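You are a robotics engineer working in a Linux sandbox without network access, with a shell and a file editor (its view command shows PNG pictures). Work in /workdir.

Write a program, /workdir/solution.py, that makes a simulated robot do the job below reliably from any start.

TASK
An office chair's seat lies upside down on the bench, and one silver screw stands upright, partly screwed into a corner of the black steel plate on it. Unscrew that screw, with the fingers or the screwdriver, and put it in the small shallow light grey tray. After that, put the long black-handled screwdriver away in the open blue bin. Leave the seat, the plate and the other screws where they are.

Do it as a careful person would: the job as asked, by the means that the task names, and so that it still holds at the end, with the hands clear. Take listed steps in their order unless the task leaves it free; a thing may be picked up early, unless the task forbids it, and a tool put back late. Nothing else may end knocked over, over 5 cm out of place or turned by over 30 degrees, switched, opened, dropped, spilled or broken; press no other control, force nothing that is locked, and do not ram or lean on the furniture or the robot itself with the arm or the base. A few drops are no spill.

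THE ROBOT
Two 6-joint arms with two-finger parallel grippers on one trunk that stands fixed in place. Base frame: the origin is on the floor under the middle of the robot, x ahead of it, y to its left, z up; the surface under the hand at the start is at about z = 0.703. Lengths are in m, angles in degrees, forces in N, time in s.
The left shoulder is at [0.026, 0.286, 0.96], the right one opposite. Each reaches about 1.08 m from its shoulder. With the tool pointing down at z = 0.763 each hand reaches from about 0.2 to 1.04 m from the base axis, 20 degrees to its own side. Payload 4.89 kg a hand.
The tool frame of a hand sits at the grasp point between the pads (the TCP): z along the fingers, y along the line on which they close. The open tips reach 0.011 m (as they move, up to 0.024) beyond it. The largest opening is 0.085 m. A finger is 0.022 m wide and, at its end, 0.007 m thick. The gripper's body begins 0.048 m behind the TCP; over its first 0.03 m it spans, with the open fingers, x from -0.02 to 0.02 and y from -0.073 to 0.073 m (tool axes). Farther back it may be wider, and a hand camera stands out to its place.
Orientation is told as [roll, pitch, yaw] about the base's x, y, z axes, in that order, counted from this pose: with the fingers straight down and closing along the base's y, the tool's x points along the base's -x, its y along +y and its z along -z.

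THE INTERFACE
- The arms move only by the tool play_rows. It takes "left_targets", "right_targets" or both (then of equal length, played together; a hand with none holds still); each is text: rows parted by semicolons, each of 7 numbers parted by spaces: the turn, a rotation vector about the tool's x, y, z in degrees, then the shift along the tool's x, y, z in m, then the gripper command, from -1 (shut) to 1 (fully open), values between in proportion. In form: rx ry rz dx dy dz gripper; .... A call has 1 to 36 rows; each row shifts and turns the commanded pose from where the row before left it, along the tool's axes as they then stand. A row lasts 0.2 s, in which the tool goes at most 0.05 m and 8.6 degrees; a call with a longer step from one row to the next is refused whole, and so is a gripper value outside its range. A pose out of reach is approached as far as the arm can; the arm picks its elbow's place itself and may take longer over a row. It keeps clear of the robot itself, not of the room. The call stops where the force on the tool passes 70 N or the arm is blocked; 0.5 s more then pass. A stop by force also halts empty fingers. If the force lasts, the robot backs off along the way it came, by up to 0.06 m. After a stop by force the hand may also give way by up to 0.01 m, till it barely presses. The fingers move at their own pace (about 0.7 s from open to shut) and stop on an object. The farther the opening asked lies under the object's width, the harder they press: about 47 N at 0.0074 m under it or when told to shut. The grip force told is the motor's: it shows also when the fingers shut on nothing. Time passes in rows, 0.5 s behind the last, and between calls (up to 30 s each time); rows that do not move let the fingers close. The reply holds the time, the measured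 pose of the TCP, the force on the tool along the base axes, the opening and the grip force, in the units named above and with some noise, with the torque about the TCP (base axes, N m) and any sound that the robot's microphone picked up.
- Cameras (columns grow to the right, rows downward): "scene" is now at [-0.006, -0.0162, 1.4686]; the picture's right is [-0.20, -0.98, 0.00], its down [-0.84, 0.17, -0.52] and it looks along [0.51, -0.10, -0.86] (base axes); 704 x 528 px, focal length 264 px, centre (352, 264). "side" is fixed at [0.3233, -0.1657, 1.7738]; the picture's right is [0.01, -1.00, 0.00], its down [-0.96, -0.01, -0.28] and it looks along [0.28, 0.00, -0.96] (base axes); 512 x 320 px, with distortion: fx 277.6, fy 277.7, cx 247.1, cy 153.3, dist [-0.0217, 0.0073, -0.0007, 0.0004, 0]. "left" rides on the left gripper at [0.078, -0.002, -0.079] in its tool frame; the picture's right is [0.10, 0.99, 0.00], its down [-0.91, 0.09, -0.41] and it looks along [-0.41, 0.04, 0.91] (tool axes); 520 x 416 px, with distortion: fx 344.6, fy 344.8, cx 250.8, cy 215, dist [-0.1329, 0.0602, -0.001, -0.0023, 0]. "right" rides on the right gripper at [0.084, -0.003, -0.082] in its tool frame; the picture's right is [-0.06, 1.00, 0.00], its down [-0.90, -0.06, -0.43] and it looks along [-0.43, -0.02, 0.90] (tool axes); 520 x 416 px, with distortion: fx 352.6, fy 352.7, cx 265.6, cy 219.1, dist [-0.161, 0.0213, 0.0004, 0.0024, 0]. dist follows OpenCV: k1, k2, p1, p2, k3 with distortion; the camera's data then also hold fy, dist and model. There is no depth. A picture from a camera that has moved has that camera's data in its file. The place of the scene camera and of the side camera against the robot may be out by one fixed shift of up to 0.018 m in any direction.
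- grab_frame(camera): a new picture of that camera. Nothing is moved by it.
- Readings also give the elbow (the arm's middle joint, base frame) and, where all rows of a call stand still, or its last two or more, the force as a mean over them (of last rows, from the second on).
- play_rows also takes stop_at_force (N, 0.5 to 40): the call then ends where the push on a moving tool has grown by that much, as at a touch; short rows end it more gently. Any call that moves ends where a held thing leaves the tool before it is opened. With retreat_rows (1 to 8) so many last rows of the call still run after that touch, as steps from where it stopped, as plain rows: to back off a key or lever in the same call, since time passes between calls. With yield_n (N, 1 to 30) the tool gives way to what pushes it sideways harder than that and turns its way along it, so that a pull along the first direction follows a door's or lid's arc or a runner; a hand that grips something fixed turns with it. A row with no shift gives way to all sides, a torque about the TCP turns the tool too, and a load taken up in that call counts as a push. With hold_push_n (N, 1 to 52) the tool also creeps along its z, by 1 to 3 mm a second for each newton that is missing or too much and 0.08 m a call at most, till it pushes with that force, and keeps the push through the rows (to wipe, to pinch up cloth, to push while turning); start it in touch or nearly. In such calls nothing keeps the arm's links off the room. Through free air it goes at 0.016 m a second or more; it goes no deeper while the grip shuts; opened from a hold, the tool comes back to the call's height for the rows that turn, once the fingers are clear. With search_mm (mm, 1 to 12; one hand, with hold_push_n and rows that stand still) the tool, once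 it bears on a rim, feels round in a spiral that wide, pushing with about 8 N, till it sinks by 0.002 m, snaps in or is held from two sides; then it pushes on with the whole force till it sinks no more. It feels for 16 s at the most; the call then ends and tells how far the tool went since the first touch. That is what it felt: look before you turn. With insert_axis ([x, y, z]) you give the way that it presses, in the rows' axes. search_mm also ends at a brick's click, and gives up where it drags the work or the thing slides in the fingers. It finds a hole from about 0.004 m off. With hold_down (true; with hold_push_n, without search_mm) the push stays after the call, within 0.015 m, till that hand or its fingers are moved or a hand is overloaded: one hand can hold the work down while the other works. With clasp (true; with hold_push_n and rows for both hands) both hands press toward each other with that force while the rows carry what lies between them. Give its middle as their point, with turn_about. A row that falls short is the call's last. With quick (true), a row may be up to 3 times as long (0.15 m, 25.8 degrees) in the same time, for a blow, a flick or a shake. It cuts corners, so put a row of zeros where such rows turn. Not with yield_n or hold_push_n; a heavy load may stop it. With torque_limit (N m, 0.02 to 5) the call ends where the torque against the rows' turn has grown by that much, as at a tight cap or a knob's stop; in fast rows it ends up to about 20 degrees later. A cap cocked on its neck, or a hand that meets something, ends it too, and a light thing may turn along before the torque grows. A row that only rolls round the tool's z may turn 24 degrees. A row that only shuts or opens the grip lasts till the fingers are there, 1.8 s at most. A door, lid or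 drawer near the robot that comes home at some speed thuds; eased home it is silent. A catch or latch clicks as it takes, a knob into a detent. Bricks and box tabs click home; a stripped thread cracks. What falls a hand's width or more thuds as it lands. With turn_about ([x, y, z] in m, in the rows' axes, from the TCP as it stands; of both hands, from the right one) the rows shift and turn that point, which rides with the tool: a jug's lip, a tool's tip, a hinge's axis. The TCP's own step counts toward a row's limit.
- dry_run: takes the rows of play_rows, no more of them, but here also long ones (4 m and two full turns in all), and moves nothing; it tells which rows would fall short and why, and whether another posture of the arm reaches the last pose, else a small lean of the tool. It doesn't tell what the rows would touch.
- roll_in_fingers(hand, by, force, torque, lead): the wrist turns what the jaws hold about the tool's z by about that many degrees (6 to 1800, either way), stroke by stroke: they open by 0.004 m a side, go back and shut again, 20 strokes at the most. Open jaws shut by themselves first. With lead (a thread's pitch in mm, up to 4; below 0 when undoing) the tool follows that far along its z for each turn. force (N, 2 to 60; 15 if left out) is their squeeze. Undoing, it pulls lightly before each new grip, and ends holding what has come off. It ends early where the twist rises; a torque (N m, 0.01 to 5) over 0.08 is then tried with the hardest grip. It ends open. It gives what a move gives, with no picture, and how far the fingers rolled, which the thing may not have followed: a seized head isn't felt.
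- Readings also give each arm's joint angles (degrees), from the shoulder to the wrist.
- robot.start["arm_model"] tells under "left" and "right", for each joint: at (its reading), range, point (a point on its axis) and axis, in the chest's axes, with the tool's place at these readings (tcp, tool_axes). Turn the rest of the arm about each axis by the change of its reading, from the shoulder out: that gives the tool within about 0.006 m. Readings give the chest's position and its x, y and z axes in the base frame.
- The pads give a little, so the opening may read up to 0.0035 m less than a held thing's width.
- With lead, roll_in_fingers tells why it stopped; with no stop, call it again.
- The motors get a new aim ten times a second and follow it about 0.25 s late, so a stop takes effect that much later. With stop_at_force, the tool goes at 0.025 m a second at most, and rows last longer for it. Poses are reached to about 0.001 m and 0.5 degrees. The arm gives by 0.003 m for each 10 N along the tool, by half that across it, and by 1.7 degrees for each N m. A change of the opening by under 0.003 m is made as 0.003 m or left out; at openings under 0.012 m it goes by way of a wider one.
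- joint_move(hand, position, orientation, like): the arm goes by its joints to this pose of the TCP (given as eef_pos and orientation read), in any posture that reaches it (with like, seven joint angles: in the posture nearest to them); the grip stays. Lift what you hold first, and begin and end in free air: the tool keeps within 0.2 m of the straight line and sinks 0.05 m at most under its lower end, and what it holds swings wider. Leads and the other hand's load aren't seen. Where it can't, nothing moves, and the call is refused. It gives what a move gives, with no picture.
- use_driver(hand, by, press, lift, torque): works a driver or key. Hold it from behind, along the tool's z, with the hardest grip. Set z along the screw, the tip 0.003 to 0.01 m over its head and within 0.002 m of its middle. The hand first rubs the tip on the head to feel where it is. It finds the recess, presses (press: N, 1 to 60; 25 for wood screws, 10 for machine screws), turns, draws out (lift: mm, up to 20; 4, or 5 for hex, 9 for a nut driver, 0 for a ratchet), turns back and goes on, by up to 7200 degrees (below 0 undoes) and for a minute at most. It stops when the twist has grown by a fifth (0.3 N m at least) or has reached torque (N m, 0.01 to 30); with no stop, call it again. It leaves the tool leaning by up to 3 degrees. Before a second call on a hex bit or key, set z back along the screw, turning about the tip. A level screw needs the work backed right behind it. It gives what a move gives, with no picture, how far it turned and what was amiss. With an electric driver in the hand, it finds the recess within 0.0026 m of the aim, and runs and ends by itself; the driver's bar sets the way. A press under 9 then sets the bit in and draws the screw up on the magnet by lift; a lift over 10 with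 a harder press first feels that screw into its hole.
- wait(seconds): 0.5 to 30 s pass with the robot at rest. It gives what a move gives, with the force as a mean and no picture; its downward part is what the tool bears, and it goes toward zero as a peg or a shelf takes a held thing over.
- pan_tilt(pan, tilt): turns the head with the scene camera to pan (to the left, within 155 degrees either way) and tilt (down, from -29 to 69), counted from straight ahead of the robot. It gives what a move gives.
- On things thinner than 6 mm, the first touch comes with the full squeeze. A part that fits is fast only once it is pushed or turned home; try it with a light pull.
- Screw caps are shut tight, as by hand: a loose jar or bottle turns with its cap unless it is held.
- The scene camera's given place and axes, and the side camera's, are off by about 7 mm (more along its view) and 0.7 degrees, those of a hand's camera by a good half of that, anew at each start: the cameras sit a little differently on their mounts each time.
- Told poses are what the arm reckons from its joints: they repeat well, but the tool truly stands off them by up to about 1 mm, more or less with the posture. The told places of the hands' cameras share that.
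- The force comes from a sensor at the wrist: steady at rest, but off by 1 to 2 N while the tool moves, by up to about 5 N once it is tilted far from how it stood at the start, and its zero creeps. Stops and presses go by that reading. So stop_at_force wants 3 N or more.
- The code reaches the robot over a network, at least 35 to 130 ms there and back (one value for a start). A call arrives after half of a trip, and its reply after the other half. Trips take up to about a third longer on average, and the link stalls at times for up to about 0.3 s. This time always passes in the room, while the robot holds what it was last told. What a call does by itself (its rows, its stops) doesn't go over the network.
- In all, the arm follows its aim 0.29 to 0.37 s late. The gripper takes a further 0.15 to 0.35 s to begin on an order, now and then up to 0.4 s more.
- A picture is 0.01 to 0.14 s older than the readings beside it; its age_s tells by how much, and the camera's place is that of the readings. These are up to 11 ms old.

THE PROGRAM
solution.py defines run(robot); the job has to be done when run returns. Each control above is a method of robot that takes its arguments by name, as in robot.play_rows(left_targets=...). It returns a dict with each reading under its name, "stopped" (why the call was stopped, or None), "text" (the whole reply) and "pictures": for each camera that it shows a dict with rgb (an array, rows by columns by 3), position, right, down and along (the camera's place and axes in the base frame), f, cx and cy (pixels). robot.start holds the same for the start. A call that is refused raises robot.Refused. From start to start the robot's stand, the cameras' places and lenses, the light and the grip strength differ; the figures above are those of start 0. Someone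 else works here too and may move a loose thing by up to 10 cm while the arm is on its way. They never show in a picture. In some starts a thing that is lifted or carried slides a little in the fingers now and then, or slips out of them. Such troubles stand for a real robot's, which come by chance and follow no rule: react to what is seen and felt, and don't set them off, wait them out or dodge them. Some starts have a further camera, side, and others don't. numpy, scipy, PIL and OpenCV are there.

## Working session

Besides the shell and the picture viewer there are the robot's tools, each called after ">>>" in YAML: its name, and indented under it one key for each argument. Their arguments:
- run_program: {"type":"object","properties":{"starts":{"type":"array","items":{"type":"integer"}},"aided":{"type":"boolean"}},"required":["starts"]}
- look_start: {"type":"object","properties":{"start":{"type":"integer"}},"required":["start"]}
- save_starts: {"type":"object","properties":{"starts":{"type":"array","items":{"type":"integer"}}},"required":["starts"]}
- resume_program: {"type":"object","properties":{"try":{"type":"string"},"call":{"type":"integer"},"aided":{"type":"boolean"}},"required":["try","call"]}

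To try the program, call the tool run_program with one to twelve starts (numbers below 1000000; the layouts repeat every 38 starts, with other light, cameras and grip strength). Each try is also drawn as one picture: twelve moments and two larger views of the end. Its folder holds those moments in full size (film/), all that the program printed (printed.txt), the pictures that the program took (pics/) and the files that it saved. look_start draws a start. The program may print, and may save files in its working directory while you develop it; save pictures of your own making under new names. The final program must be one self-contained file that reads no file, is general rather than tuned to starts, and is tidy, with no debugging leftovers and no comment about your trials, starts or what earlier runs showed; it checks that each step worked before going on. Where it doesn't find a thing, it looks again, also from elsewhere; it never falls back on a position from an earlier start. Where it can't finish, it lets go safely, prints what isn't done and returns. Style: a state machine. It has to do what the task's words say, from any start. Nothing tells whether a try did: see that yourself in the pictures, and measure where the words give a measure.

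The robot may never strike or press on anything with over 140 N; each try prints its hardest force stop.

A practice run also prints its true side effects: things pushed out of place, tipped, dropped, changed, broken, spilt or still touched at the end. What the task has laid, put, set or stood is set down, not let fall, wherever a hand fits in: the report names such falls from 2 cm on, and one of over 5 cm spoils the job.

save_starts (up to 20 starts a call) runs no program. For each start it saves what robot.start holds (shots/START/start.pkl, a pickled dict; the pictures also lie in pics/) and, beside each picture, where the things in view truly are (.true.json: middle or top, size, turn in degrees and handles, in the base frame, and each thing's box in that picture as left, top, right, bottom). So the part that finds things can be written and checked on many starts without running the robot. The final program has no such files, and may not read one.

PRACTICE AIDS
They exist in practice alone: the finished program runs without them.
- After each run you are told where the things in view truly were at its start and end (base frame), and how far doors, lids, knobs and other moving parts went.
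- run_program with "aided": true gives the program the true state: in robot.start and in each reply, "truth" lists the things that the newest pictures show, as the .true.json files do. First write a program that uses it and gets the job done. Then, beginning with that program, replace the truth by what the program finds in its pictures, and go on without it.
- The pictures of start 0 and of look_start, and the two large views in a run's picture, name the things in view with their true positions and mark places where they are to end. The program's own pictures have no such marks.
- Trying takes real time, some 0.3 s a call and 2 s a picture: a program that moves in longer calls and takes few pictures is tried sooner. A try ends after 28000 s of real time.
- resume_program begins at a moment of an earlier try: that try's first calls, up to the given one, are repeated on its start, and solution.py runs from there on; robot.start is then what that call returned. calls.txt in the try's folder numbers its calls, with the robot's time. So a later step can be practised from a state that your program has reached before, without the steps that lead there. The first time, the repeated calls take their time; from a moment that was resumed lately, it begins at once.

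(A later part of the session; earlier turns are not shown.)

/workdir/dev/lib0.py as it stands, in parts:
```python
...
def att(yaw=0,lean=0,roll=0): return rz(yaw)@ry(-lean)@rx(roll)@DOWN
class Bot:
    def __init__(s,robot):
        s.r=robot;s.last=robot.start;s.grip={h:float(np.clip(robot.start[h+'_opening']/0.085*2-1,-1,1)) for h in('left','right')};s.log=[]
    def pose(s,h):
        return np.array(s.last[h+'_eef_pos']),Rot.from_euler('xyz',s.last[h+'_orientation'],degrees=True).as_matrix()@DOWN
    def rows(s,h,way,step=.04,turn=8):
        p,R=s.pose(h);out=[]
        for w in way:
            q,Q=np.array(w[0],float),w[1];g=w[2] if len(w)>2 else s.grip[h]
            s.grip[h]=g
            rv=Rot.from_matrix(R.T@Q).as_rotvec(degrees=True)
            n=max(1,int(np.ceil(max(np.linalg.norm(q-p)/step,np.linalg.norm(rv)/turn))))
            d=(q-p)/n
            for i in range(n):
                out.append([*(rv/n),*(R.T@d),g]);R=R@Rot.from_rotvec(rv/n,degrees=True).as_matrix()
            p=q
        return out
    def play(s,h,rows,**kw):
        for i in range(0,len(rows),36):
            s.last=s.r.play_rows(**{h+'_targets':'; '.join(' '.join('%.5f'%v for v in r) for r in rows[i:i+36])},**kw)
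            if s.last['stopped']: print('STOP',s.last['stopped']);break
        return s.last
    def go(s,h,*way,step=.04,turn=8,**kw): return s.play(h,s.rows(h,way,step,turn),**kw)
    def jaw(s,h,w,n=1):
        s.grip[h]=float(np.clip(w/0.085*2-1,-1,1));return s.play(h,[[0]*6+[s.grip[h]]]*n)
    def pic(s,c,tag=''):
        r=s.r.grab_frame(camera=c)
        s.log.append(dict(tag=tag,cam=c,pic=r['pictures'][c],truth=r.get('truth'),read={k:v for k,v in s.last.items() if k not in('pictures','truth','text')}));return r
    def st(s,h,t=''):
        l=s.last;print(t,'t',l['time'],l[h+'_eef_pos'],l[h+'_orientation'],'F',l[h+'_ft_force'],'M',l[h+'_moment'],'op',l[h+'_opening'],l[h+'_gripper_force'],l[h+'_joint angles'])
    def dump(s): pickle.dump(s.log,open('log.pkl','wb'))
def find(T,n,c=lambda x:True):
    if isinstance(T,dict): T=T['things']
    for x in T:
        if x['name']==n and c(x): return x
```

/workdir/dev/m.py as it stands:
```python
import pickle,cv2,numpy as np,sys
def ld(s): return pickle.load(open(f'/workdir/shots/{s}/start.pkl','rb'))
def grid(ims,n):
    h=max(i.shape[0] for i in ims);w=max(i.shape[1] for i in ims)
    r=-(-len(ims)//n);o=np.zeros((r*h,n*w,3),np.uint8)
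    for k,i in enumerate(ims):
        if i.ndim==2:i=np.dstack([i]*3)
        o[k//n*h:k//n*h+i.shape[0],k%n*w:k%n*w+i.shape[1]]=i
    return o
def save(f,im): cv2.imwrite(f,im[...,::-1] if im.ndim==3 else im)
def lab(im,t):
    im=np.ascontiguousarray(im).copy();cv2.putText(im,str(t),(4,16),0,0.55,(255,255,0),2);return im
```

View /workdir/v/a.png

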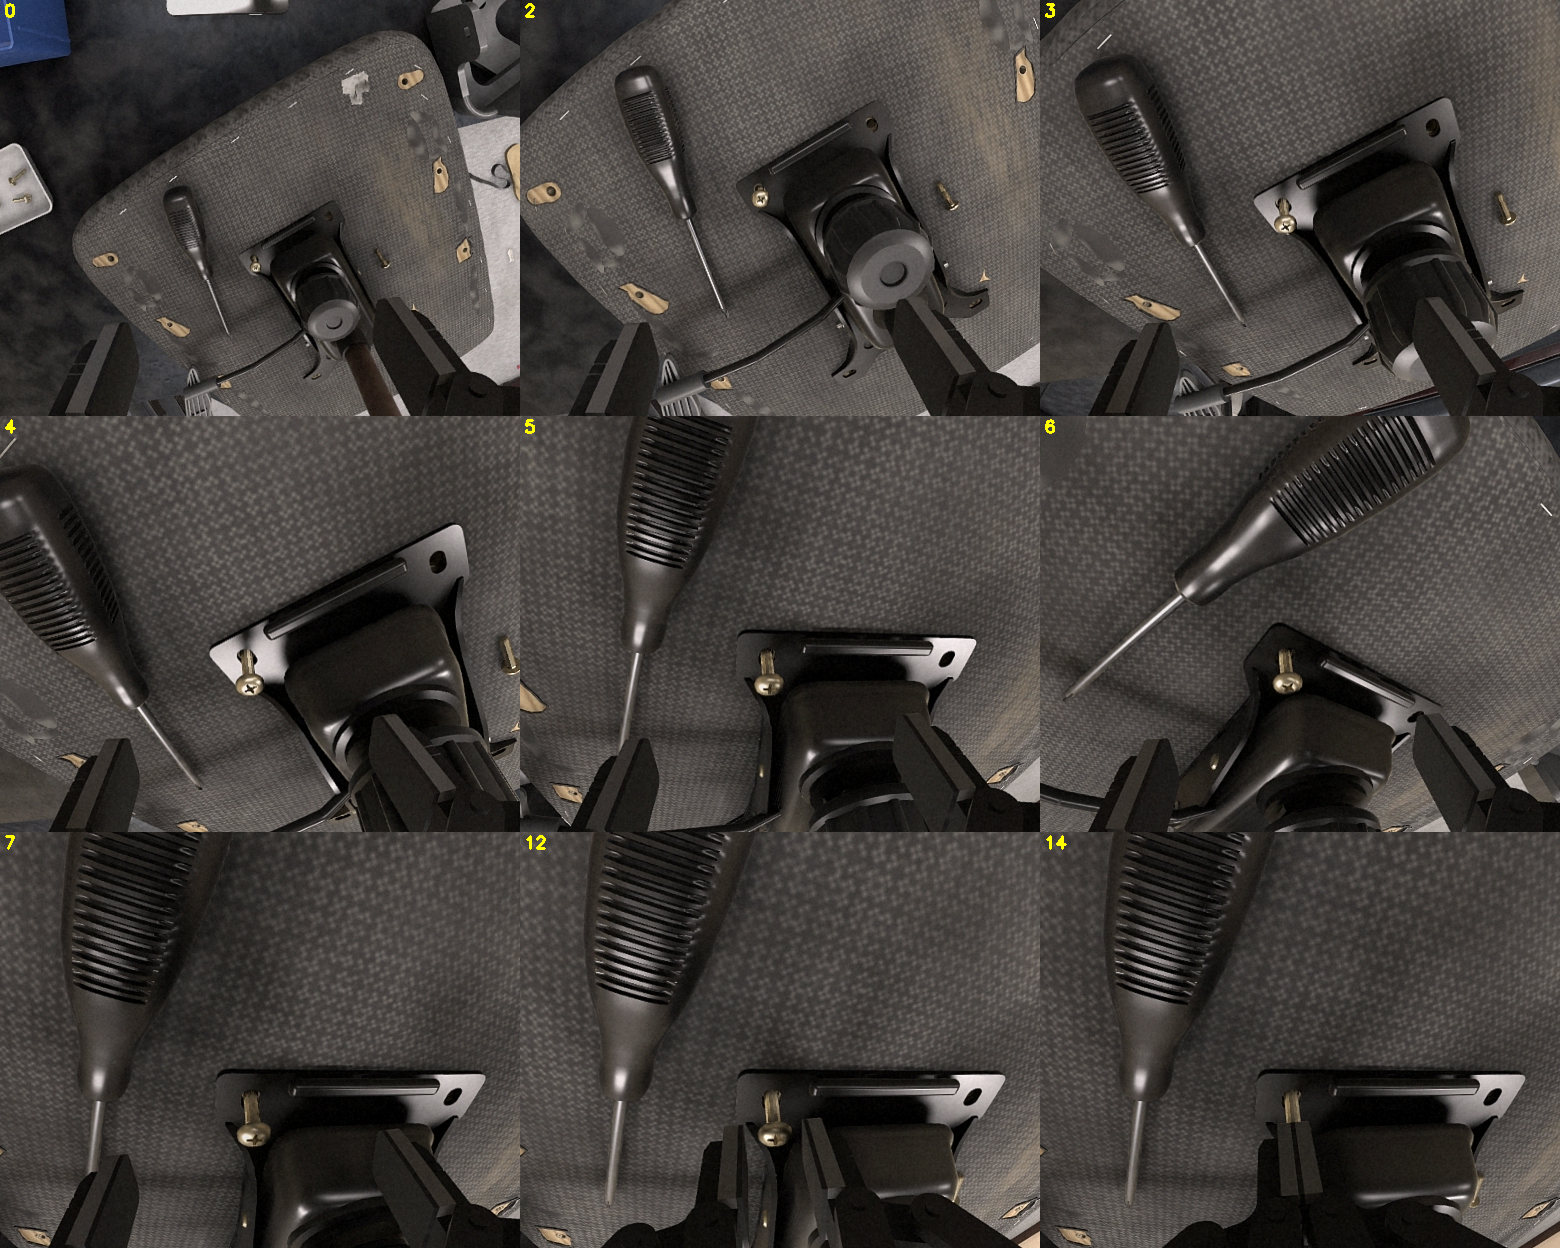

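View /workdir/v/b.png

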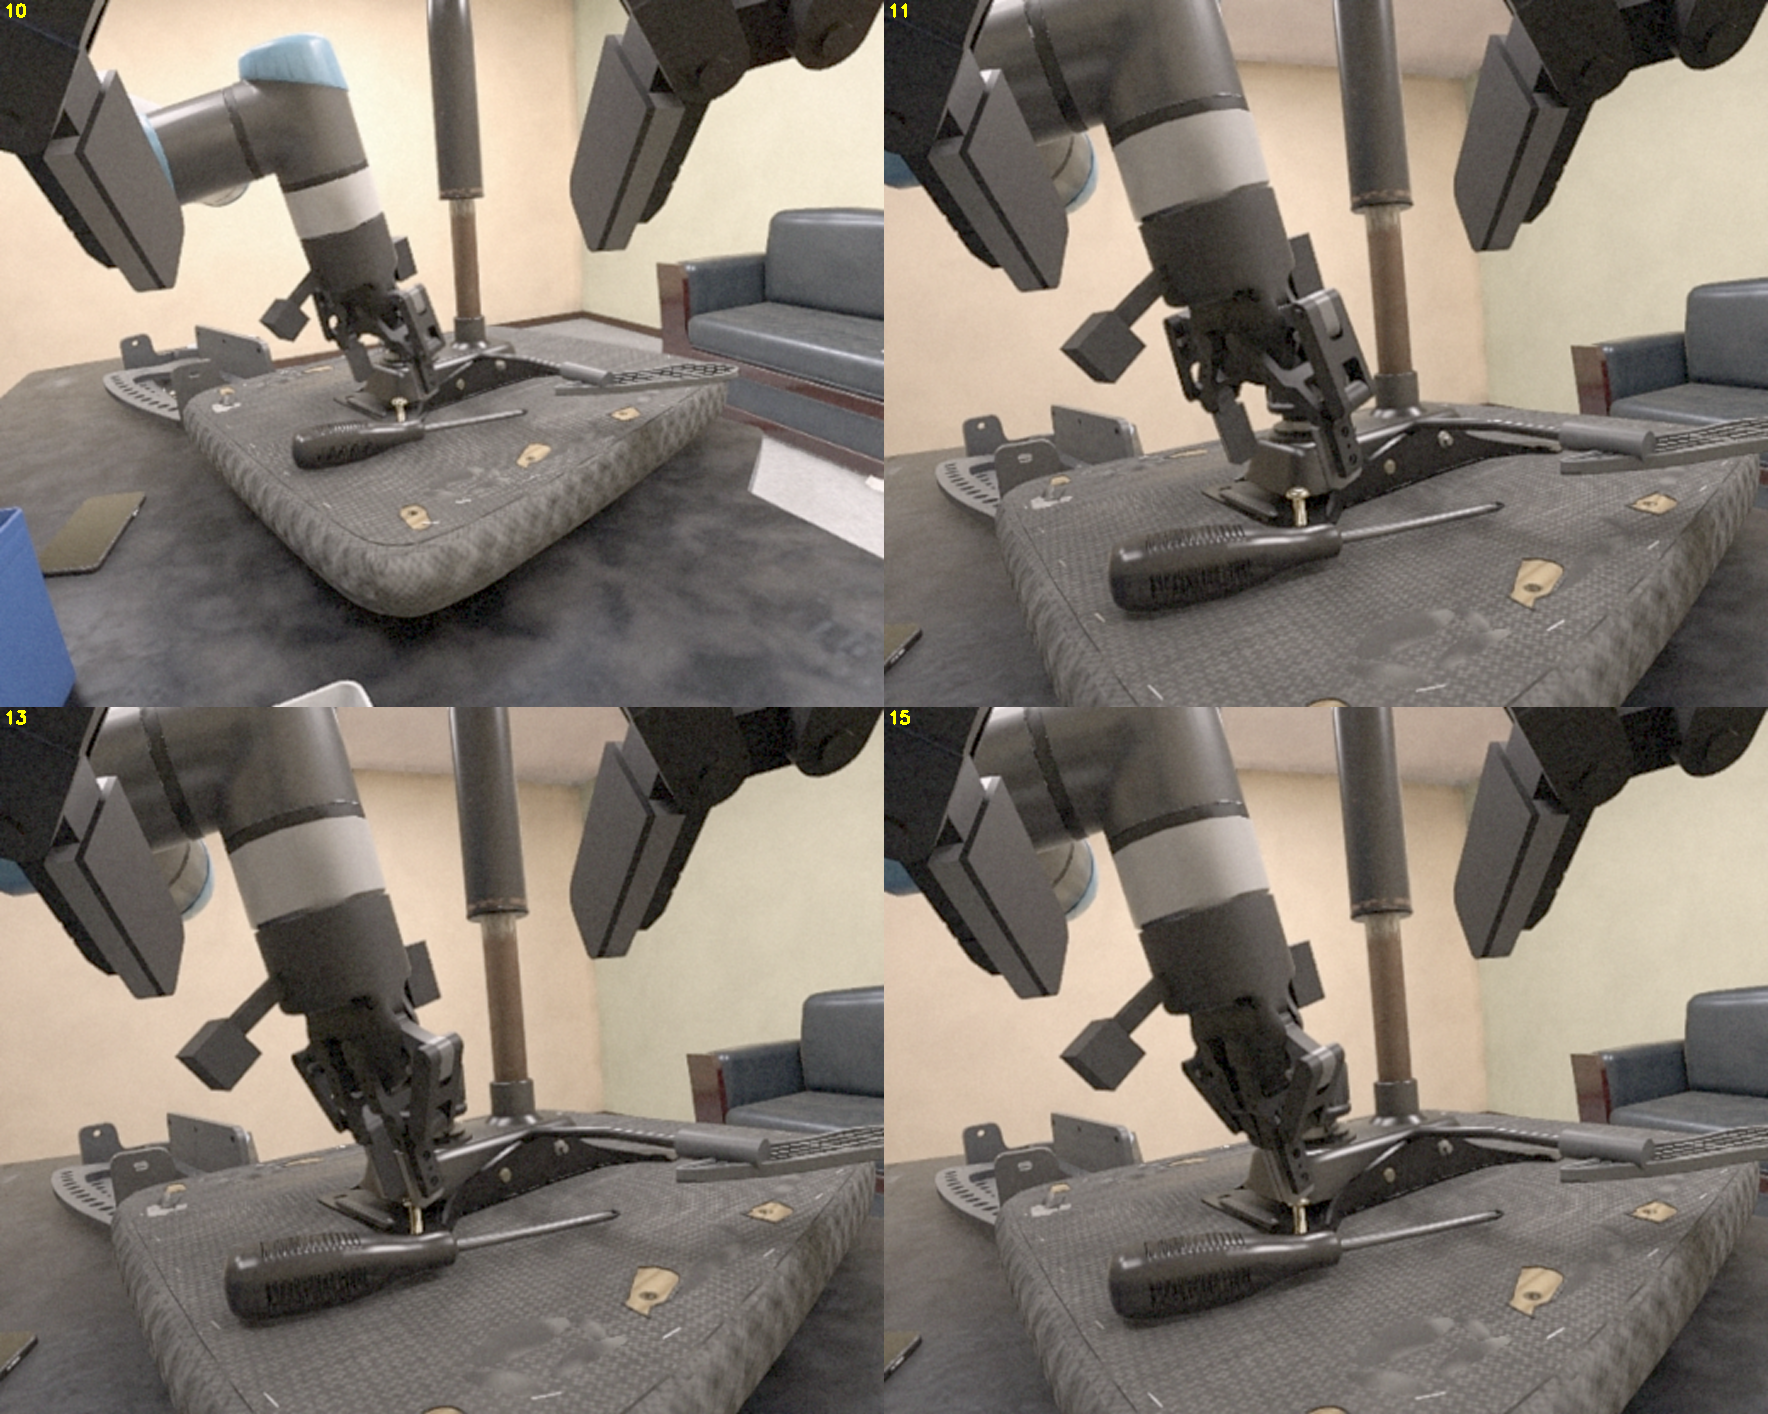

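```bash
cd /workdir; python3 - <<'E'
s=open('dev/lib0.py').read()
s=s.replace("s.log=[]","s.log=[];s.cmd={}")
s=s.replace("p,R=s.pose(h);out=[]","p,R=s.cmd.get(h) or s.pose(h);out=[]")
s=s.replace("        return out\n","        s.cmd[h]=(p,R)\n        return out\n")
s=s.replace("print('STOP',s.last['stopped']);break","print('STOP',s.last['stopped']);s.cmd.pop(h,None);break")
open('dev/lib0.py','w').write(s)
E
cat dev/lib0.py > solution.py; cat >> solution.py <<'E'
def run(robot):
    b=Bot(robot);h='left'
    r=b.go('left',([.74,.15,1.05],att(15)));b.st(h)
    r=b.pic('left','over');T=r['truth']
    sc=find(T,'machine screw',lambda x:x['tilt']<10)
    top=np.array([*sc['centre'][:2],sc['foot_top_z'][1]]);seat=sc['yaw']+90
    b.go('right',([.72,-.25,.98],att(70,45)),([.76,-.09,.92],att(65,60)))
    Z=np.array([0,0,1.]);g=lambda w:w/.085*2-1
    hi,lo=seat+85,seat+5
    b.go(h,(top+.08*Z,att(lo),g(.022)));b.st(h,top+.08*Z)
    b.last=robot.wait(seconds=1);b.st(h)
    b.go(h,(top+.035*Z,att(lo)),step=.015);b.st(h,top+.035*Z);b.pic(h)
    p=top+.0155*Z
    b.go(h,(p,att(lo)),step=.005,stop_at_force=5);b.st(h,p);b.pic(h)
    for k in range(30):
        b.jaw(h,.010);b.st(h,'shut %d'%k)
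        if k%6==0: b.pic(h);b.pic('right')
        p=p+Z*.001*80/360
        b.go(h,(p,att(hi)),turn=20 if 0 else 8);b.st(h,' turned')
        f0=b.last[h+'_ft_force'][2]
        b.go(h,(p+.002*Z,att(hi)),(p+.002*Z,att(hi)),(p+.002*Z,att(hi)));b.st(h,' pull')
        if b.last[h+'_ft_force'][2]>-1.5 and abs(f0)<1.5:
            print('free');break
        b.go(h,(p,att(hi)));b.jaw(h,.022)
        b.go(h,(p,att(lo)),turn=20);b.st(h,' back')
        if k%3==0: print(find(b.pic(h)['truth'],'machine screw',lambda x:x['tilt']<30))
    b.go(h,(p+.03*Z,att(hi)),step=.005,stop_at_force=6);b.st(h,'lift');print(find(b.pic(h)['truth'],'machine screw',lambda x:x['tilt']<30));b.pic('right')
    b.dump()
E
```

```text
(no output)
```

>>> run_program:
  starts: [2]
  aided: true

```text
start 2: the program ran to its end; ended at 109 s after 76 calls; force stops 0; side effects: screw is still touched; picture: runs/005_start2/film.png
truly, at the start (base frame, m): long cross-head screwdriver middle [0.852, 0.073, 0.789], turned 176.0 degrees; blue parts bin middle [0.44, -0.036, 0.765], turned -105.0 degrees; gas lift outer tube middle [0.981, 0.212, 1.092], slid to -0.0 (shut 0.0, open 0.1); tilt tension knob middle [0.895, 0.193, 0.86], turned to 0.0 degrees (shut 0.0, open 720.0); castor wheel middle [0.603, -0.366, 0.743], turned to -0.0 degrees (shut 0.0, open 360.0); chair castor middle [0.612, -0.347, 0.725], turned -33.0 degrees; gas lift middle [0.981, 0.212, 0.91], turned -93.0 degrees; machine screw middle [0.857, 0.132, 0.786], turned -77.0 degrees; machine screw middle [0.652, -0.186, 0.71], turned -29.0 degrees; castor wheel middle [0.602, -0.368, 0.71], turned to 0.1 degrees (shut 0.0, open 360.0); mobile phone middle [0.551, 0.204, 0.705], turned -17.0 degrees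; castor wheel middle [0.709, -0.37, 0.743], turned to -0.0 degrees (shut 0.0, open 360.0); machine screw middle [0.688, -0.196, 0.71], turned -27.0 degrees; machine screw middle [0.671, -0.135, 0.71], turned -147.0 degrees; screw tray middle [0.682, -0.166, 0.712], turned -88.0 degrees; machine screw middle [0.914, 0.283, 0.781], turned 93.0 degrees
truly, at the end (base frame, m): front right screw hole middle [0.857, 0.132, 0.748], turned -77.0 degrees; long cross-head screwdriver middle [0.852, 0.073, 0.789], turned 176.0 degrees; blue parts bin middle [0.44, -0.036, 0.765], turned -105.0 degrees; machine screw middle [0.857, 0.132, 0.818], turned -4.0 degrees; tilt tension knob middle [0.895, 0.193, 0.86], turned to 0.0 degrees (shut 0.0, open 720.0); tilt housing middle [0.938, 0.203, 0.806], turned to -0.0 degrees (shut 0.0, open 10.0); chair tilt mechanism middle [0.957, 0.207, 0.796], turned -77.0 degrees; chair seat middle [0.952, 0.205, 0.744], turned -77.0 degrees; gas lift middle [0.981, 0.212, 0.91], turned -93.0 degrees; seat height lever middle [1.023, 0.008, 0.821], turned to -0.0 degrees (shut 0.0, open 9.0); screw tray middle [0.682, -0.166, 0.712], turned -88.0 degrees; gas lift outer tube middle [0.981, 0.212, 1.092], slid to -0.0 (shut 0.0, open 0.1); castor wheel middle [0.709, -0.37, 0.743], turned to -0.0 degrees (shut 0.0, open 360.0); chair castor middle [0.704, -0.35, 0.725], turned 7.0 degrees; mobile phone middle [0.551, 0.204, 0.705], turned -17.0 degrees; castor wheel middle [0.71, -0.372, 0.71], turned to 0.1 degrees (shut 0.0, open 360.0)
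truly, parts that move: gas lift outer tube slides from 0 (shut) to 100 (open) mm: -0 at the start, -0 to -0 on the way, -0 at the end; tilt tension knob turns from 0 (shut) to 720 (open) degrees: 0 at the start, 0 to 0 on the way, 0 at the end; castor wheel turns from 0 (shut) to 360 (open) degrees: -0 at the start, -0 to -0 on the way, -0 at the end; castor wheel turns from 0 (shut) to 360 (open) degrees: 0.1 at the start, 0.1 to 0.1 on the way, 0.1 at the end; castor wheel turns from 0 (shut) to 360 (open) degrees: -0 at the start, -0 to -0 on the way, -0 at the end; tilt housing turns from 0 (shut) to 10 (open) degrees: -0 at the start, -0 to -0 on the way, -0 at the end; seat height lever turns from 0 (shut) to 9 (open) degrees: -0 at the start, -0 to -0 on the way, -0 at the end; castor wheel turns from 0 (shut) to 360 (open) degrees: -0 at the start, -0 to -0 on the way, -0 at the end
0.0, 49.3, 108.3, 90.0, 108.7]
 pull t 77.6 [0.857, 0.1323, 0.8162] [-0.1, 0.1, 97.9] F [0.5, -0.3, -5.2] M [0.02, 0.04, -0.02] op 0.0135 18.9 [10.7, 58.8, 0.0, 49.3, 108.3, 90.0, 108.6]
 back t 81.6 [0.8572, 0.1322, 0.8154] [0.2, -0.2, 17.6] F [-0.1, -0.1, 0.2] M [0.01, -0.01, -0.03] op 0.0227 0.0 [10.8, 59.0, 0.0, 49.1, 108.1, 90.2, 28.4]
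{'name': 'machine screw', 'centre': [0.857, 0.132, 0.788], 'size': [0.014, 0.013, 0.029], 'yaw': 116.0, 'tilt': 0, 'foot_top_z': [0.773, 0.802]}
shut 7 t 82.9 [0.8571, 0.1321, 0.8154] [0.1, -0.2, 17.7] F [-0.3, 0.0, 0.1] M [0.02, -0.02, -0.04] op 0.0135 19.5 [10.8, 58.9, 0.0, 49.2, 108.2, 90.2, 28.5]
 turned t 85.8 [0.8572, 0.1321, 0.8156] [0.0, 0.0, 97.9] F [0.1, -0.5, 0.0] M [0.06, 0.0, 0.0] op 0.0135 19.3 [10.8, 58.9, 0.0, 49.1, 108.1, 90.1, 108.7]
 pull t 87.2 [0.8572, 0.1321, 0.8156] [0.0, 0.0, 97.8] F [0.3, -0.4, -4.9] M [0.03, 0.03, 0.01] op 0.0135 19.1 [10.8, 58.9, 0.0, 49.1, 108.0, 90.0, 108.5]
 back t 91.2 [0.8571, 0.1321, 0.8158] [-0.1, 0.0, 17.6] F [0.1, 0.0, -0.4] M [-0.02, 0.02, 0.02] op 0.0215 0.1 [10.7, 58.9, 0.0, 49.2, 108.2, 89.9, 28.3]
shut 8 t 92.9 [0.8571, 0.1322, 0.8159] [-0.2, 0.0, 17.7] F [0.3, 0.2, -0.4] M [-0.03, 0.04, 0.02] op 0.0132 18.7 [10.7, 58.8, 0.0, 49.3, 108.3, 89.8, 28.4]
 turned t 95.9 [0.8572, 0.1322, 0.8162] [-0.2, -0.1, 97.7] F [0.9, -0.1, 0.0] M [0.02, 0.09, 0.02] op 0.0132 18.5 [10.8, 58.8, 0.0, 49.3, 108.4, 90.1, 108.5]
 pull t 97.2 [0.8572, 0.1322, 0.8162] [-0.2, -0.1, 97.6] F [0.7, -0.2, -5.5] M [0.0, 0.09, 0.02] op 0.0132 18.6 [10.8, 58.8, 0.0, 49.3, 108.3, 90.1, 108.4]
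 back t 101.2 [0.8572, 0.1322, 0.8164] [-0.3, 0.0, 17.6] F [0.4, -0.2, -0.1] M [0.03, 0.06, 0.01] op 0.022 0.0 [10.7, 58.8, 0.0, 49.4, 108.4, 89.7, 28.3]
shut 9 t 102.5 [0.8571, 0.1321, 0.8164] [0.1, -0.3, 17.7] F [0.6, 0.1, 0.1] M [0.01, 0.08, 0.0] op 0.0135 19.1 [10.8, 58.8, 0.0, 49.3, 108.3, 90.2, 28.5]
 turned t 105.5 [0.8572, 0.1321, 0.8164] [0.0, 0.0, 97.6] F [0.3, -0.1, 0.0] M [0.0, 0.04, -0.01] op 0.0135 19.3 [10.8, 58.9, 0.0, 49.1, 108.0, 90.1, 108.4]
 pull t 106.8 [0.857, 0.132, 0.8184] [-0.1, 0.0, 97.5] F [0.6, -0.2, -0.2] M [0.03, 0.09, 0.0] op 0.0135 18.8 [10.8, 58.8, 0.0, 49.0, 107.8, 90.0, 108.3]
free
lift t 108.8 [0.8569, 0.132, 0.8463] [-0.1, 0.0, 97.5] F [0.9, 0.0, -0.7] M [0.0, 0.13, -0.01] op 0.0135 19.1 [10.8, 57.3, 0.0, 47.6, 105.0, 90.0, 108.3]
{'name': 'machine screw', 'centre': [0.857, 0.132, 0.818], 'size': [0.014, 0.013, 0.029], 'yaw': -4.0, 'tilt': 0, 'foot_top_z': [0.804, 0.832]}
```

```bash
cd /workdir; cut -c1-170 runs/005_start2/printed.txt | head -36; cd dev; python3 -c "
from m import *
L=pickle.load(open('../runs/005_start2/log.pkl','rb'))
save('../v/a.png',grid([lab((255*(l['pic']['rgb']/255)**.7).astype('uint8'),i) for i,l in enumerate(L)][1:],4))
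"
```

```text
 t 1.7 [0.7398, 0.1494, 1.0498] [0.0, -0.1, 14.9] F [-0.2, 0.0, 0.5] M [-0.01, -0.02, 0.02] op 0.0853 0.1 [11.2, 32.4, 0.0, 61.5, 94.0, 90.1, 26.1]
[0.857 0.132 0.88 ] t 7.7 [0.8577, 0.1322, 0.881] [0.3, 0.2, 18.1] F [0.5, -0.2, 0.7] M [0.01, 0.1, 0.01] op 0.0225 0.1 [10.8, 56.2, 0.0, 44.5, 100.4, 90.1, 28.9]
 t 9.3 [0.8577, 0.1323, 0.8806] [0.2, 0.1, 18.1] F [0.2, -0.2, 0.1] M [0.04, 0.04, 0.01] op 0.0225 0.0 [10.8, 56.2, 0.0, 44.7, 100.6, 90.1, 28.9]
[0.857 0.132 0.835] t 10.7 [0.8577, 0.1321, 0.8357] [0.2, 0.1, 18.1] F [0.1, 0.3, 0.6] M [-0.02, 0.0, 0.0] op 0.0225 0.1 [10.8, 58.1, 0.0, 47.6, 105.5, 90.1, 28.9]
[0.857  0.132  0.8155] t 12.3 [0.8576, 0.1319, 0.8158] [0.2, 0.1, 18.1] F [0.0, -0.1, 0.3] M [0.05, 0.0, -0.01] op 0.0225 0.0 [10.8, 59.1, 0.0, 48.6, 107.6, 90.1, 28.9]
shut 0 t 14.2 [0.8576, 0.132, 0.816] [0.1, 0.1, 18.2] F [-0.1, 0.2, 0.4] M [0.03, 0.0, 0.0] op 0.0135 19.2 [10.8, 59.1, 0.0, 48.7, 107.6, 90.1, 29.0]
 turned t 17.2 [0.8573, 0.1322, 0.8163] [0.1, -0.1, 98.1] F [0.0, 0.0, 0.6] M [0.03, 0.06, 0.01] op 0.0135 18.9 [10.8, 59.0, 0.0, 48.9, 107.8, 90.1, 108.8]
 pull t 18.6 [0.8573, 0.1322, 0.8163] [0.0, -0.1, 98.0] F [0.1, 0.0, -2.3] M [0.01, 0.04, 0.03] op 0.0135 18.8 [10.8, 58.9, 0.0, 49.0, 107.9, 90.1, 108.8]
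 back t 22.6 [0.8573, 0.1322, 0.8158] [-0.1, -0.1, 17.8] F [0.2, -0.1, 0.5] M [0.01, 0.04, 0.01] op 0.022 0.0 [10.7, 58.9, 0.0, 49.3, 108.2, 89.9, 28.6]
{'name': 'machine screw', 'centre': [0.857, 0.132, 0.786], 'size': [0.014, 0.013, 0.029], 'yaw': -1.0, 'tilt': 0, 'foot_top_z': [0.772, 0.801]}
shut 1 t 24.2 [0.8574, 0.132, 0.8159] [-0.1, -0.1, 17.9] F [0.4, 0.0, 0.5] M [0.0, 0.04, 0.0] op 0.0135 18.9 [10.7, 58.9, 0.0, 49.2, 108.1, 90.0, 28.7]
 turned t 27.2 [0.8573, 0.1321, 0.8161] [0.1, -0.1, 97.8] F [-0.1, -0.2, 0.3] M [0.04, 0.02, 0.01] op 0.0135 18.8 [10.8, 59.0, 0.0, 48.9, 107.8, 90.1, 108.6]
 pull t 28.5 [0.8573, 0.1321, 0.8161] [0.1, -0.1, 97.7] F [0.3, -0.2, -5.0] M [0.01, 0.04, 0.02] op 0.0135 19.6 [10.8, 59.0, 0.0, 48.9, 107.7, 90.1, 108.5]
 back t 32.3 [0.8572, 0.132, 0.8163] [0.0, -0.1, 17.9] F [0.5, 0.1, 0.2] M [-0.01, 0.08, 0.03] op 0.0227 0.1 [10.8, 58.9, 0.0, 49.2, 108.1, 90.0, 28.7]
shut 2 t 33.9 [0.8571, 0.1321, 0.8166] [0.1, -0.1, 18.0] F [0.1, 0.3, 2.7] M [-0.02, 0.03, 0.02] op 0.0132 19.2 [10.8, 58.9, 0.0, 49.1, 108.0, 90.1, 28.8]
 turned t 36.8 [0.8572, 0.1321, 0.8168] [0.2, -0.2, 97.9] F [-0.1, -0.2, 3.2] M [0.03, 0.05, -0.01] op 0.0132 18.4 [10.8, 59.1, 0.0, 48.7, 107.5, 90.1, 108.7]
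 pull t 38.1 [0.8572, 0.1321, 0.8168] [0.2, -0.2, 97.8] F [0.5, -0.3, -2.3] M [0.02, 0.02, 0.01] op 0.0132 19.4 [10.8, 59.1, 0.0, 48.7, 107.5, 90.1, 108.6]
 back t 42.2 [0.8571, 0.1321, 0.8158] [-0.1, -0.1, 17.8] F [0.2, -0.4, 0.0] M [0.05, 0.04, 0.02] op 0.022 0.0 [10.7, 58.9, 0.0, 49.2, 108.2, 90.0, 28.6]
shut 3 t 43.7 [0.857, 0.1323, 0.8157] [-0.1, -0.1, 17.9] F [0.5, -0.3, 0.0] M [0.06, 0.09, 0.01] op 0.0135 19.4 [10.7, 58.9, 0.0, 49.3, 108.3, 89.9, 28.6]
 turned t 46.6 [0.8569, 0.1324, 0.8159] [-0.3, 0.1, 97.8] F [0.0, -0.2, -0.1] M [0.06, 0.03, -0.01] op 0.0135 19.5 [10.7, 58.7, 0.0, 49.6, 108.6, 90.0, 108.6]
 pull t 48.0 [0.8569, 0.1324, 0.816] [-0.2, 0.2, 97.8] F [0.2, -0.3, -4.9] M [0.04, 0.03, 0.02] op 0.0135 18.9 [10.7, 58.7, 0.0, 49.6, 108.6, 89.9, 108.5]
 back t 52.0 [0.8566, 0.1324, 0.8156] [0.2, -0.1, 17.8] F [1.1, 0.1, 0.2] M [-0.01, 0.15, 0.0] op 0.0227 0.1 [10.8, 58.9, 0.0, 49.2, 108.1, 90.2, 28.6]
{'name': 'machine screw', 'centre': [0.857, 0.132, 0.787], 'size': [0.014, 0.013, 0.029], 'yaw': -124.0, 'tilt': 0, 'foot_top_z': [0.773, 0.801]}
shut 4 t 53.5 [0.8567, 0.1321, 0.8156] [0.2, -0.1, 18.0] F [0.9, -0.4, 0.2] M [0.02, 0.12, -0.01] op 0.0135 18.4 [10.8, 58.9, 0.0, 49.2, 108.1, 90.2, 28.8]
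 turned t 56.4 [0.857, 0.1321, 0.8158] [0.1, 0.1, 97.9] F [0.3, 0.0, 0.3] M [0.0, 0.0, -0.01] op 0.0135 19.0 [10.7, 59.0, 0.0, 48.9, 107.8, 89.9, 108.6]
 pull t 57.7 [0.857, 0.1321, 0.8158] [0.2, 0.1, 97.8] F [0.4, -0.2, -5.0] M [0.01, 0.02, -0.01] op 0.0135 18.6 [10.7, 59.0, 0.0, 48.9, 107.8, 89.9, 108.5]
 back t 61.8 [0.857, 0.132, 0.816] [0.0, 0.1, 17.8] F [0.5, -0.4, 0.0] M [0.06, 0.08, 0.0] op 0.0215 0.0 [10.8, 59.0, 0.0, 48.8, 107.7, 90.0, 28.6]
shut 5 t 63.1 [0.857, 0.1322, 0.816] [0.0, 0.1, 17.9] F [0.3, -0.2, 0.0] M [0.06, 0.07, 0.0] op 0.0132 17.7 [10.7, 59.0, 0.0, 48.9, 107.8, 89.9, 28.6]
 turned t 66.0 [0.8571, 0.1322, 0.8162] [0.0, 0.1, 97.8] F [0.2, -0.1, 0.1] M [0.05, 0.04, 0.01] op 0.0132 17.2 [10.7, 58.9, 0.0, 49.1, 108.0, 89.9, 108.6]
 pull t 67.3 [0.8571, 0.1322, 0.8163] [0.0, 0.1, 97.7] F [0.3, -0.2, -2.7] M [0.03, 0.04, 0.03] op 0.0132 17.6 [10.7, 58.9, 0.0, 49.1, 108.0, 89.9, 108.5]
 back t 71.5 [0.8571, 0.1322, 0.8157] [-0.1, 0.1, 17.8] F [0.7, 0.2, 0.1] M [-0.01, 0.12, 0.01] op 0.022 0.0 [10.7, 59.0, 0.0, 49.0, 108.0, 89.8, 28.5]
shut 6 t 73.0 [0.8571, 0.1323, 0.8159] [-0.2, 0.1, 17.8] F [0.8, 0.1, 0.1] M [-0.01, 0.12, 0.02] op 0.0135 19.0 [10.7, 58.9, 0.0, 49.1, 108.0, 89.8, 28.5]
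 turned t 76.2 [0.857, 0.1323, 0.8162] [-0.1, 0.1, 98.0] F [0.4, -0.1, -0.1] M [0.03, 0.05, -0.04] op 0.0135 18.9 [10.7, 58.8, 0.0, 49.3, 108.3, 90.0, 108.7]
 pull t 77.6 [0.857, 0.1323, 0.8162] [-0.1, 0.1, 97.9] F [0.5, -0.3, -5.2] M [0.02, 0.04, -0.02] op 0.0135 18.9 [10.7, 58.8, 0.0, 49.3, 108.3, 90.0, 108.6]
 back t 81.6 [0.8572, 0.1322, 0.8154] [0.2, -0.2, 17.6] F [-0.1, -0.1, 0.2] M [0.01, -0.01, -0.03] op 0.0227 0.0 [10.8, 59.0, 0.0, 49.1, 108.1, 90.2, 28.4]
{'name': 'machine screw', 'centre': [0.857, 0.132, 0.788], 'size': [0.014, 0.013, 0.029], 'yaw': 116.0, 'tilt': 0, 'foot_top_z': [0.773, 0.802]}
```

View /workdir/v/a.png

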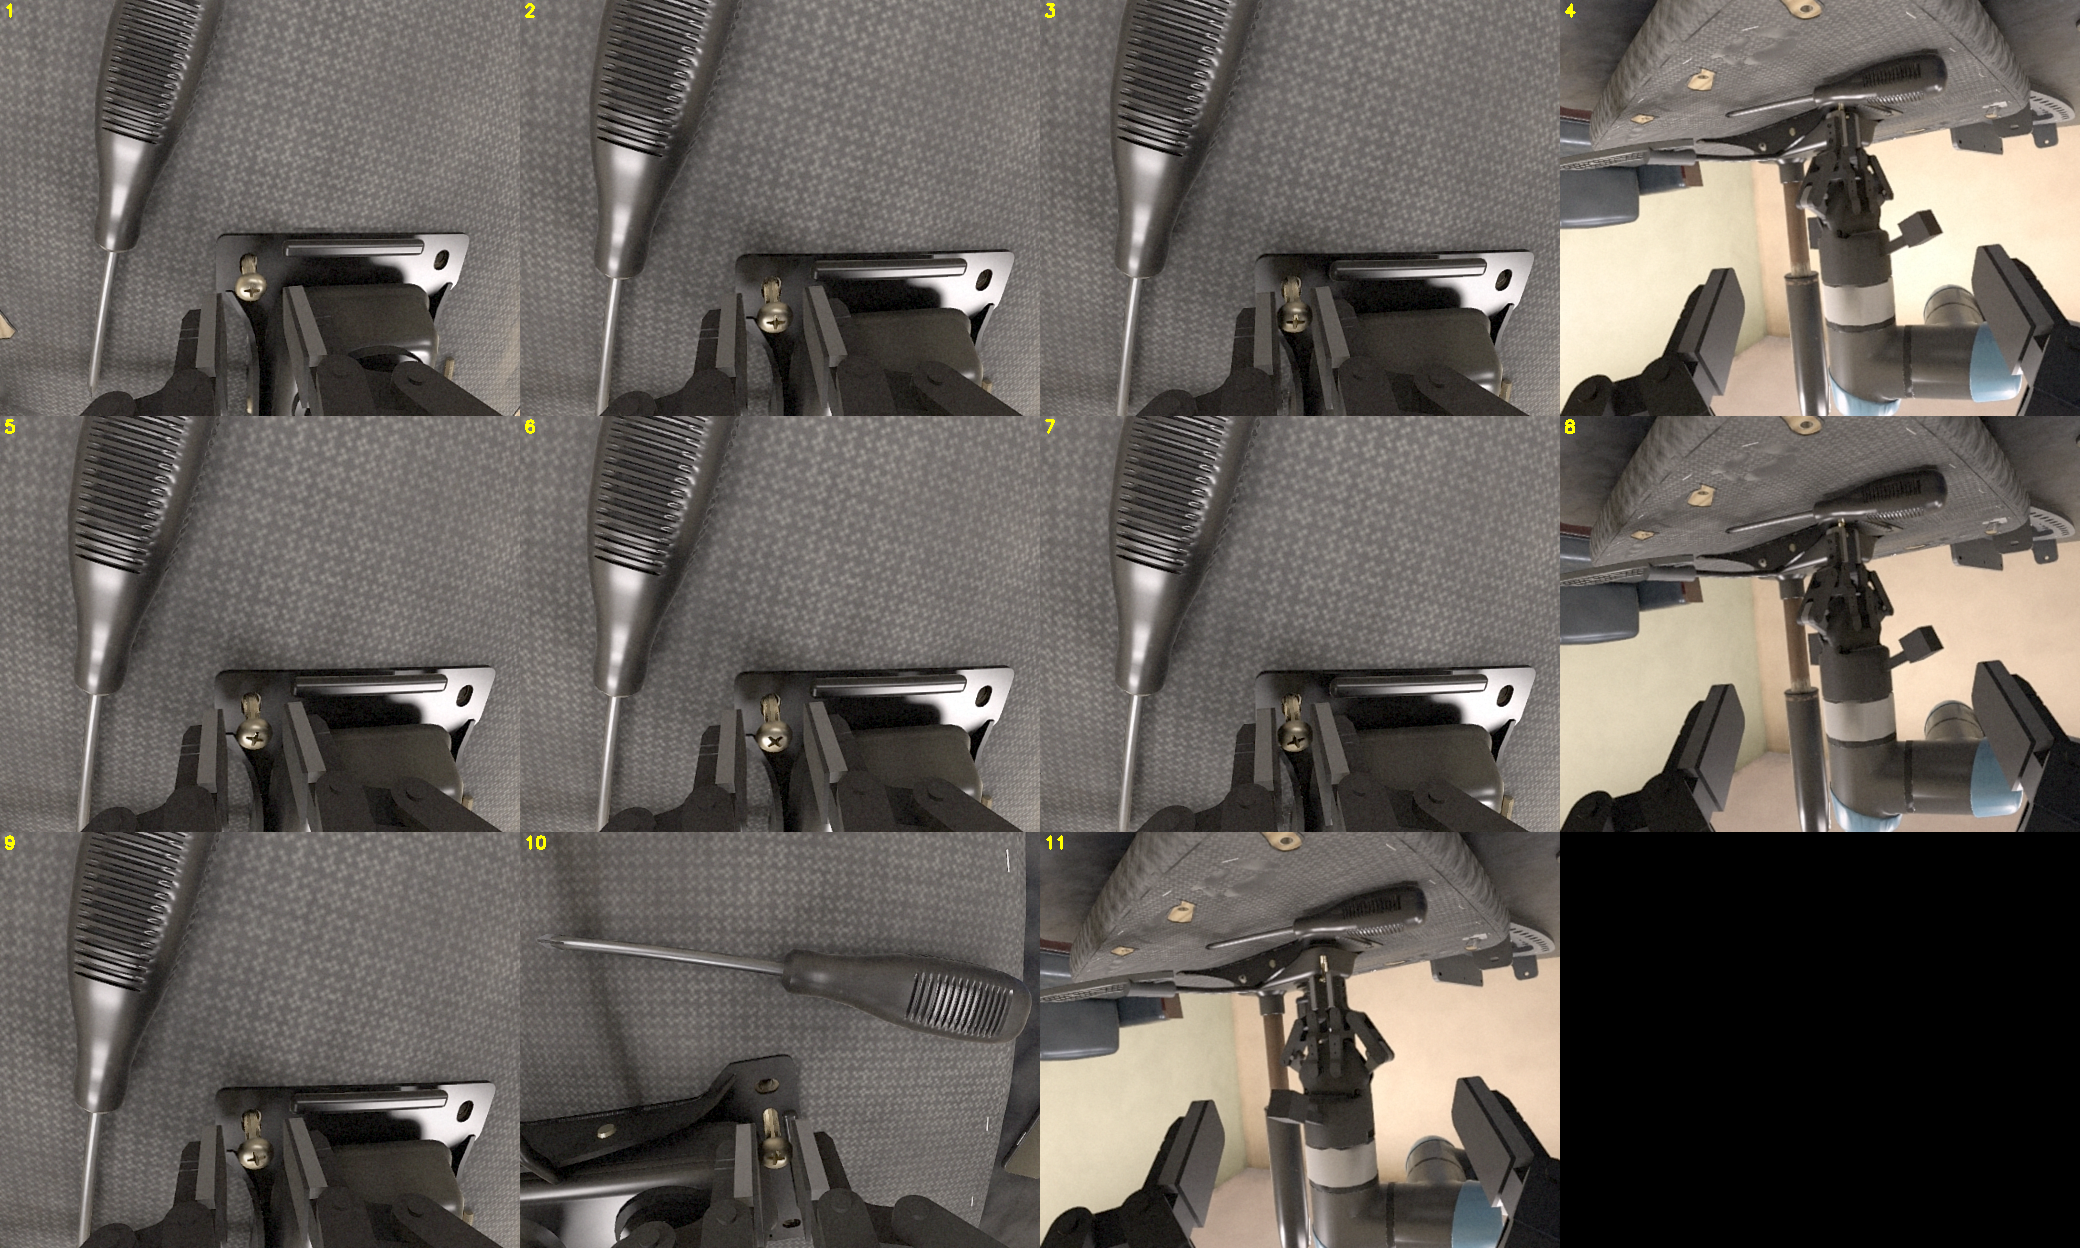

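```bash
cd /workdir; cat >> dev/lib0.py <<'E'
Z=np.array([0,0,1.])
BASE={'left':np.array([.06,.42,.96]),'right':np.array([.06,-.42,.96])}
def slack(h,p,R):
    w=p-.242*R[:,2]-BASE[h];off=-.134 if h=='left' else .134
    a=np.arctan2(w[1],w[0])-np.arcsin(off/np.hypot(w[0],w[1]));n=np.array([-np.sin(a),np.cos(a),0])
    ax=np.cross(R[:,2],n);ax/=np.linalg.norm(ax)
    return .817-np.linalg.norm(w-.1*ax-off*n)
def reach(h,p,R,pivot=None):
    p=np.array(p,float);pivot=p if pivot is None else pivot
    d=p-BASE[h];ax=np.cross(d,Z);ax/=np.linalg.norm(ax)
    for a in range(0,45):
        T=Rot.from_rotvec(ax*a,degrees=True).as_matrix();q=pivot+T@(p-pivot)
        if slack(h,q,T@R)>.008: break
    return q,T@R
def view(h,t,dist,yaw,lean):
    R=att(yaw,lean);c=np.array([.08,0,-.08])+dist*np.array([-.38,0,.925])
    return reach(h,np.array(t)-R@c,R,np.array(t))
E
cat dev/lib0.py > solution.py; cat >> solution.py <<'E'
def run(robot):
    b=Bot(robot);h='left';T=[]
    def pic(c,t):
        T[:0]=b.pic(c,t)['truth'];b.cmd.clear()
    def go(h,pr,*g):
        b.go(h,(*pr,*g),pr)
        if np.linalg.norm(b.pose(h)[0]-pr[0])>.003: b.st(h,'short %s'%pr[0])
    b.last=robot.pan_tilt(pan=0,tilt=48);pic('scene','scene0')
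    go('right',([.45,-.45,1.12],att(35,5)));pic('right','right0')
    for p,yaw,lean in(([.62,.10,1.22],0,5),([.72,.24,1.12],0,0),([.74,.13,1.12],0,0),([.70,.02,1.12],0,0)):
        go(h,reach(h,p,att(yaw,lean)),-1);pic(h,'over')
    sc=find(T,'machine screw',lambda x:x['tilt']<10)
    top=np.array([*sc['centre'][:2],sc['foot_top_z'][1]]);seat=sc['yaw']+90
    for yaw,lean,ht in((seat+45,0,.16),(seat+5,0,.06),(seat+85,0,.06),(seat+45,20,.06),(seat+45,0,.04)):
        R=att(yaw,lean);go(h,reach(h,top-R[:,2]*ht,R,top));pic(h,'screw')
    go(h,reach(h,top+.16*Z,att(seat+45),top))
    tr=find(T,'screw tray')['centre']
    go(h,view(h,tr,.36,-20,-10));pic(h,'tray');pic('scene','scene1')
    tr=find(T,'screw tray')['centre']
    go(h,view(h,tr,.22,-20,0));pic(h,'tray')
    go(h,view(h,tr,.36,-20,0))
    dr=find(T,'long cross-head screwdriver')['centre']
    go(h,view(h,dr,.34,-15,0),0.4);pic(h,'driver')
    dr=find(T,'long cross-head screwdriver')['centre']
    go(h,view(h,dr,.26,15,0));pic(h,'driver')
    go(h,view(h,dr,.36,0,5))
    bn=find(T,'blue parts bin');c=bn['centre'];a=bn['yaw']+90
    go(h,view(h,c,.40,a,-15));pic(h,'bin')
    bn=find(T,'blue parts bin');c=bn['centre'];a=bn['yaw']+90
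    go(h,view(h,c,.36,a+35,5));pic(h,'bin')
    go(h,view(h,c,.36,a-35,5));pic(h,'bin')
    b.dump()
E
```

```text
(no output)
```

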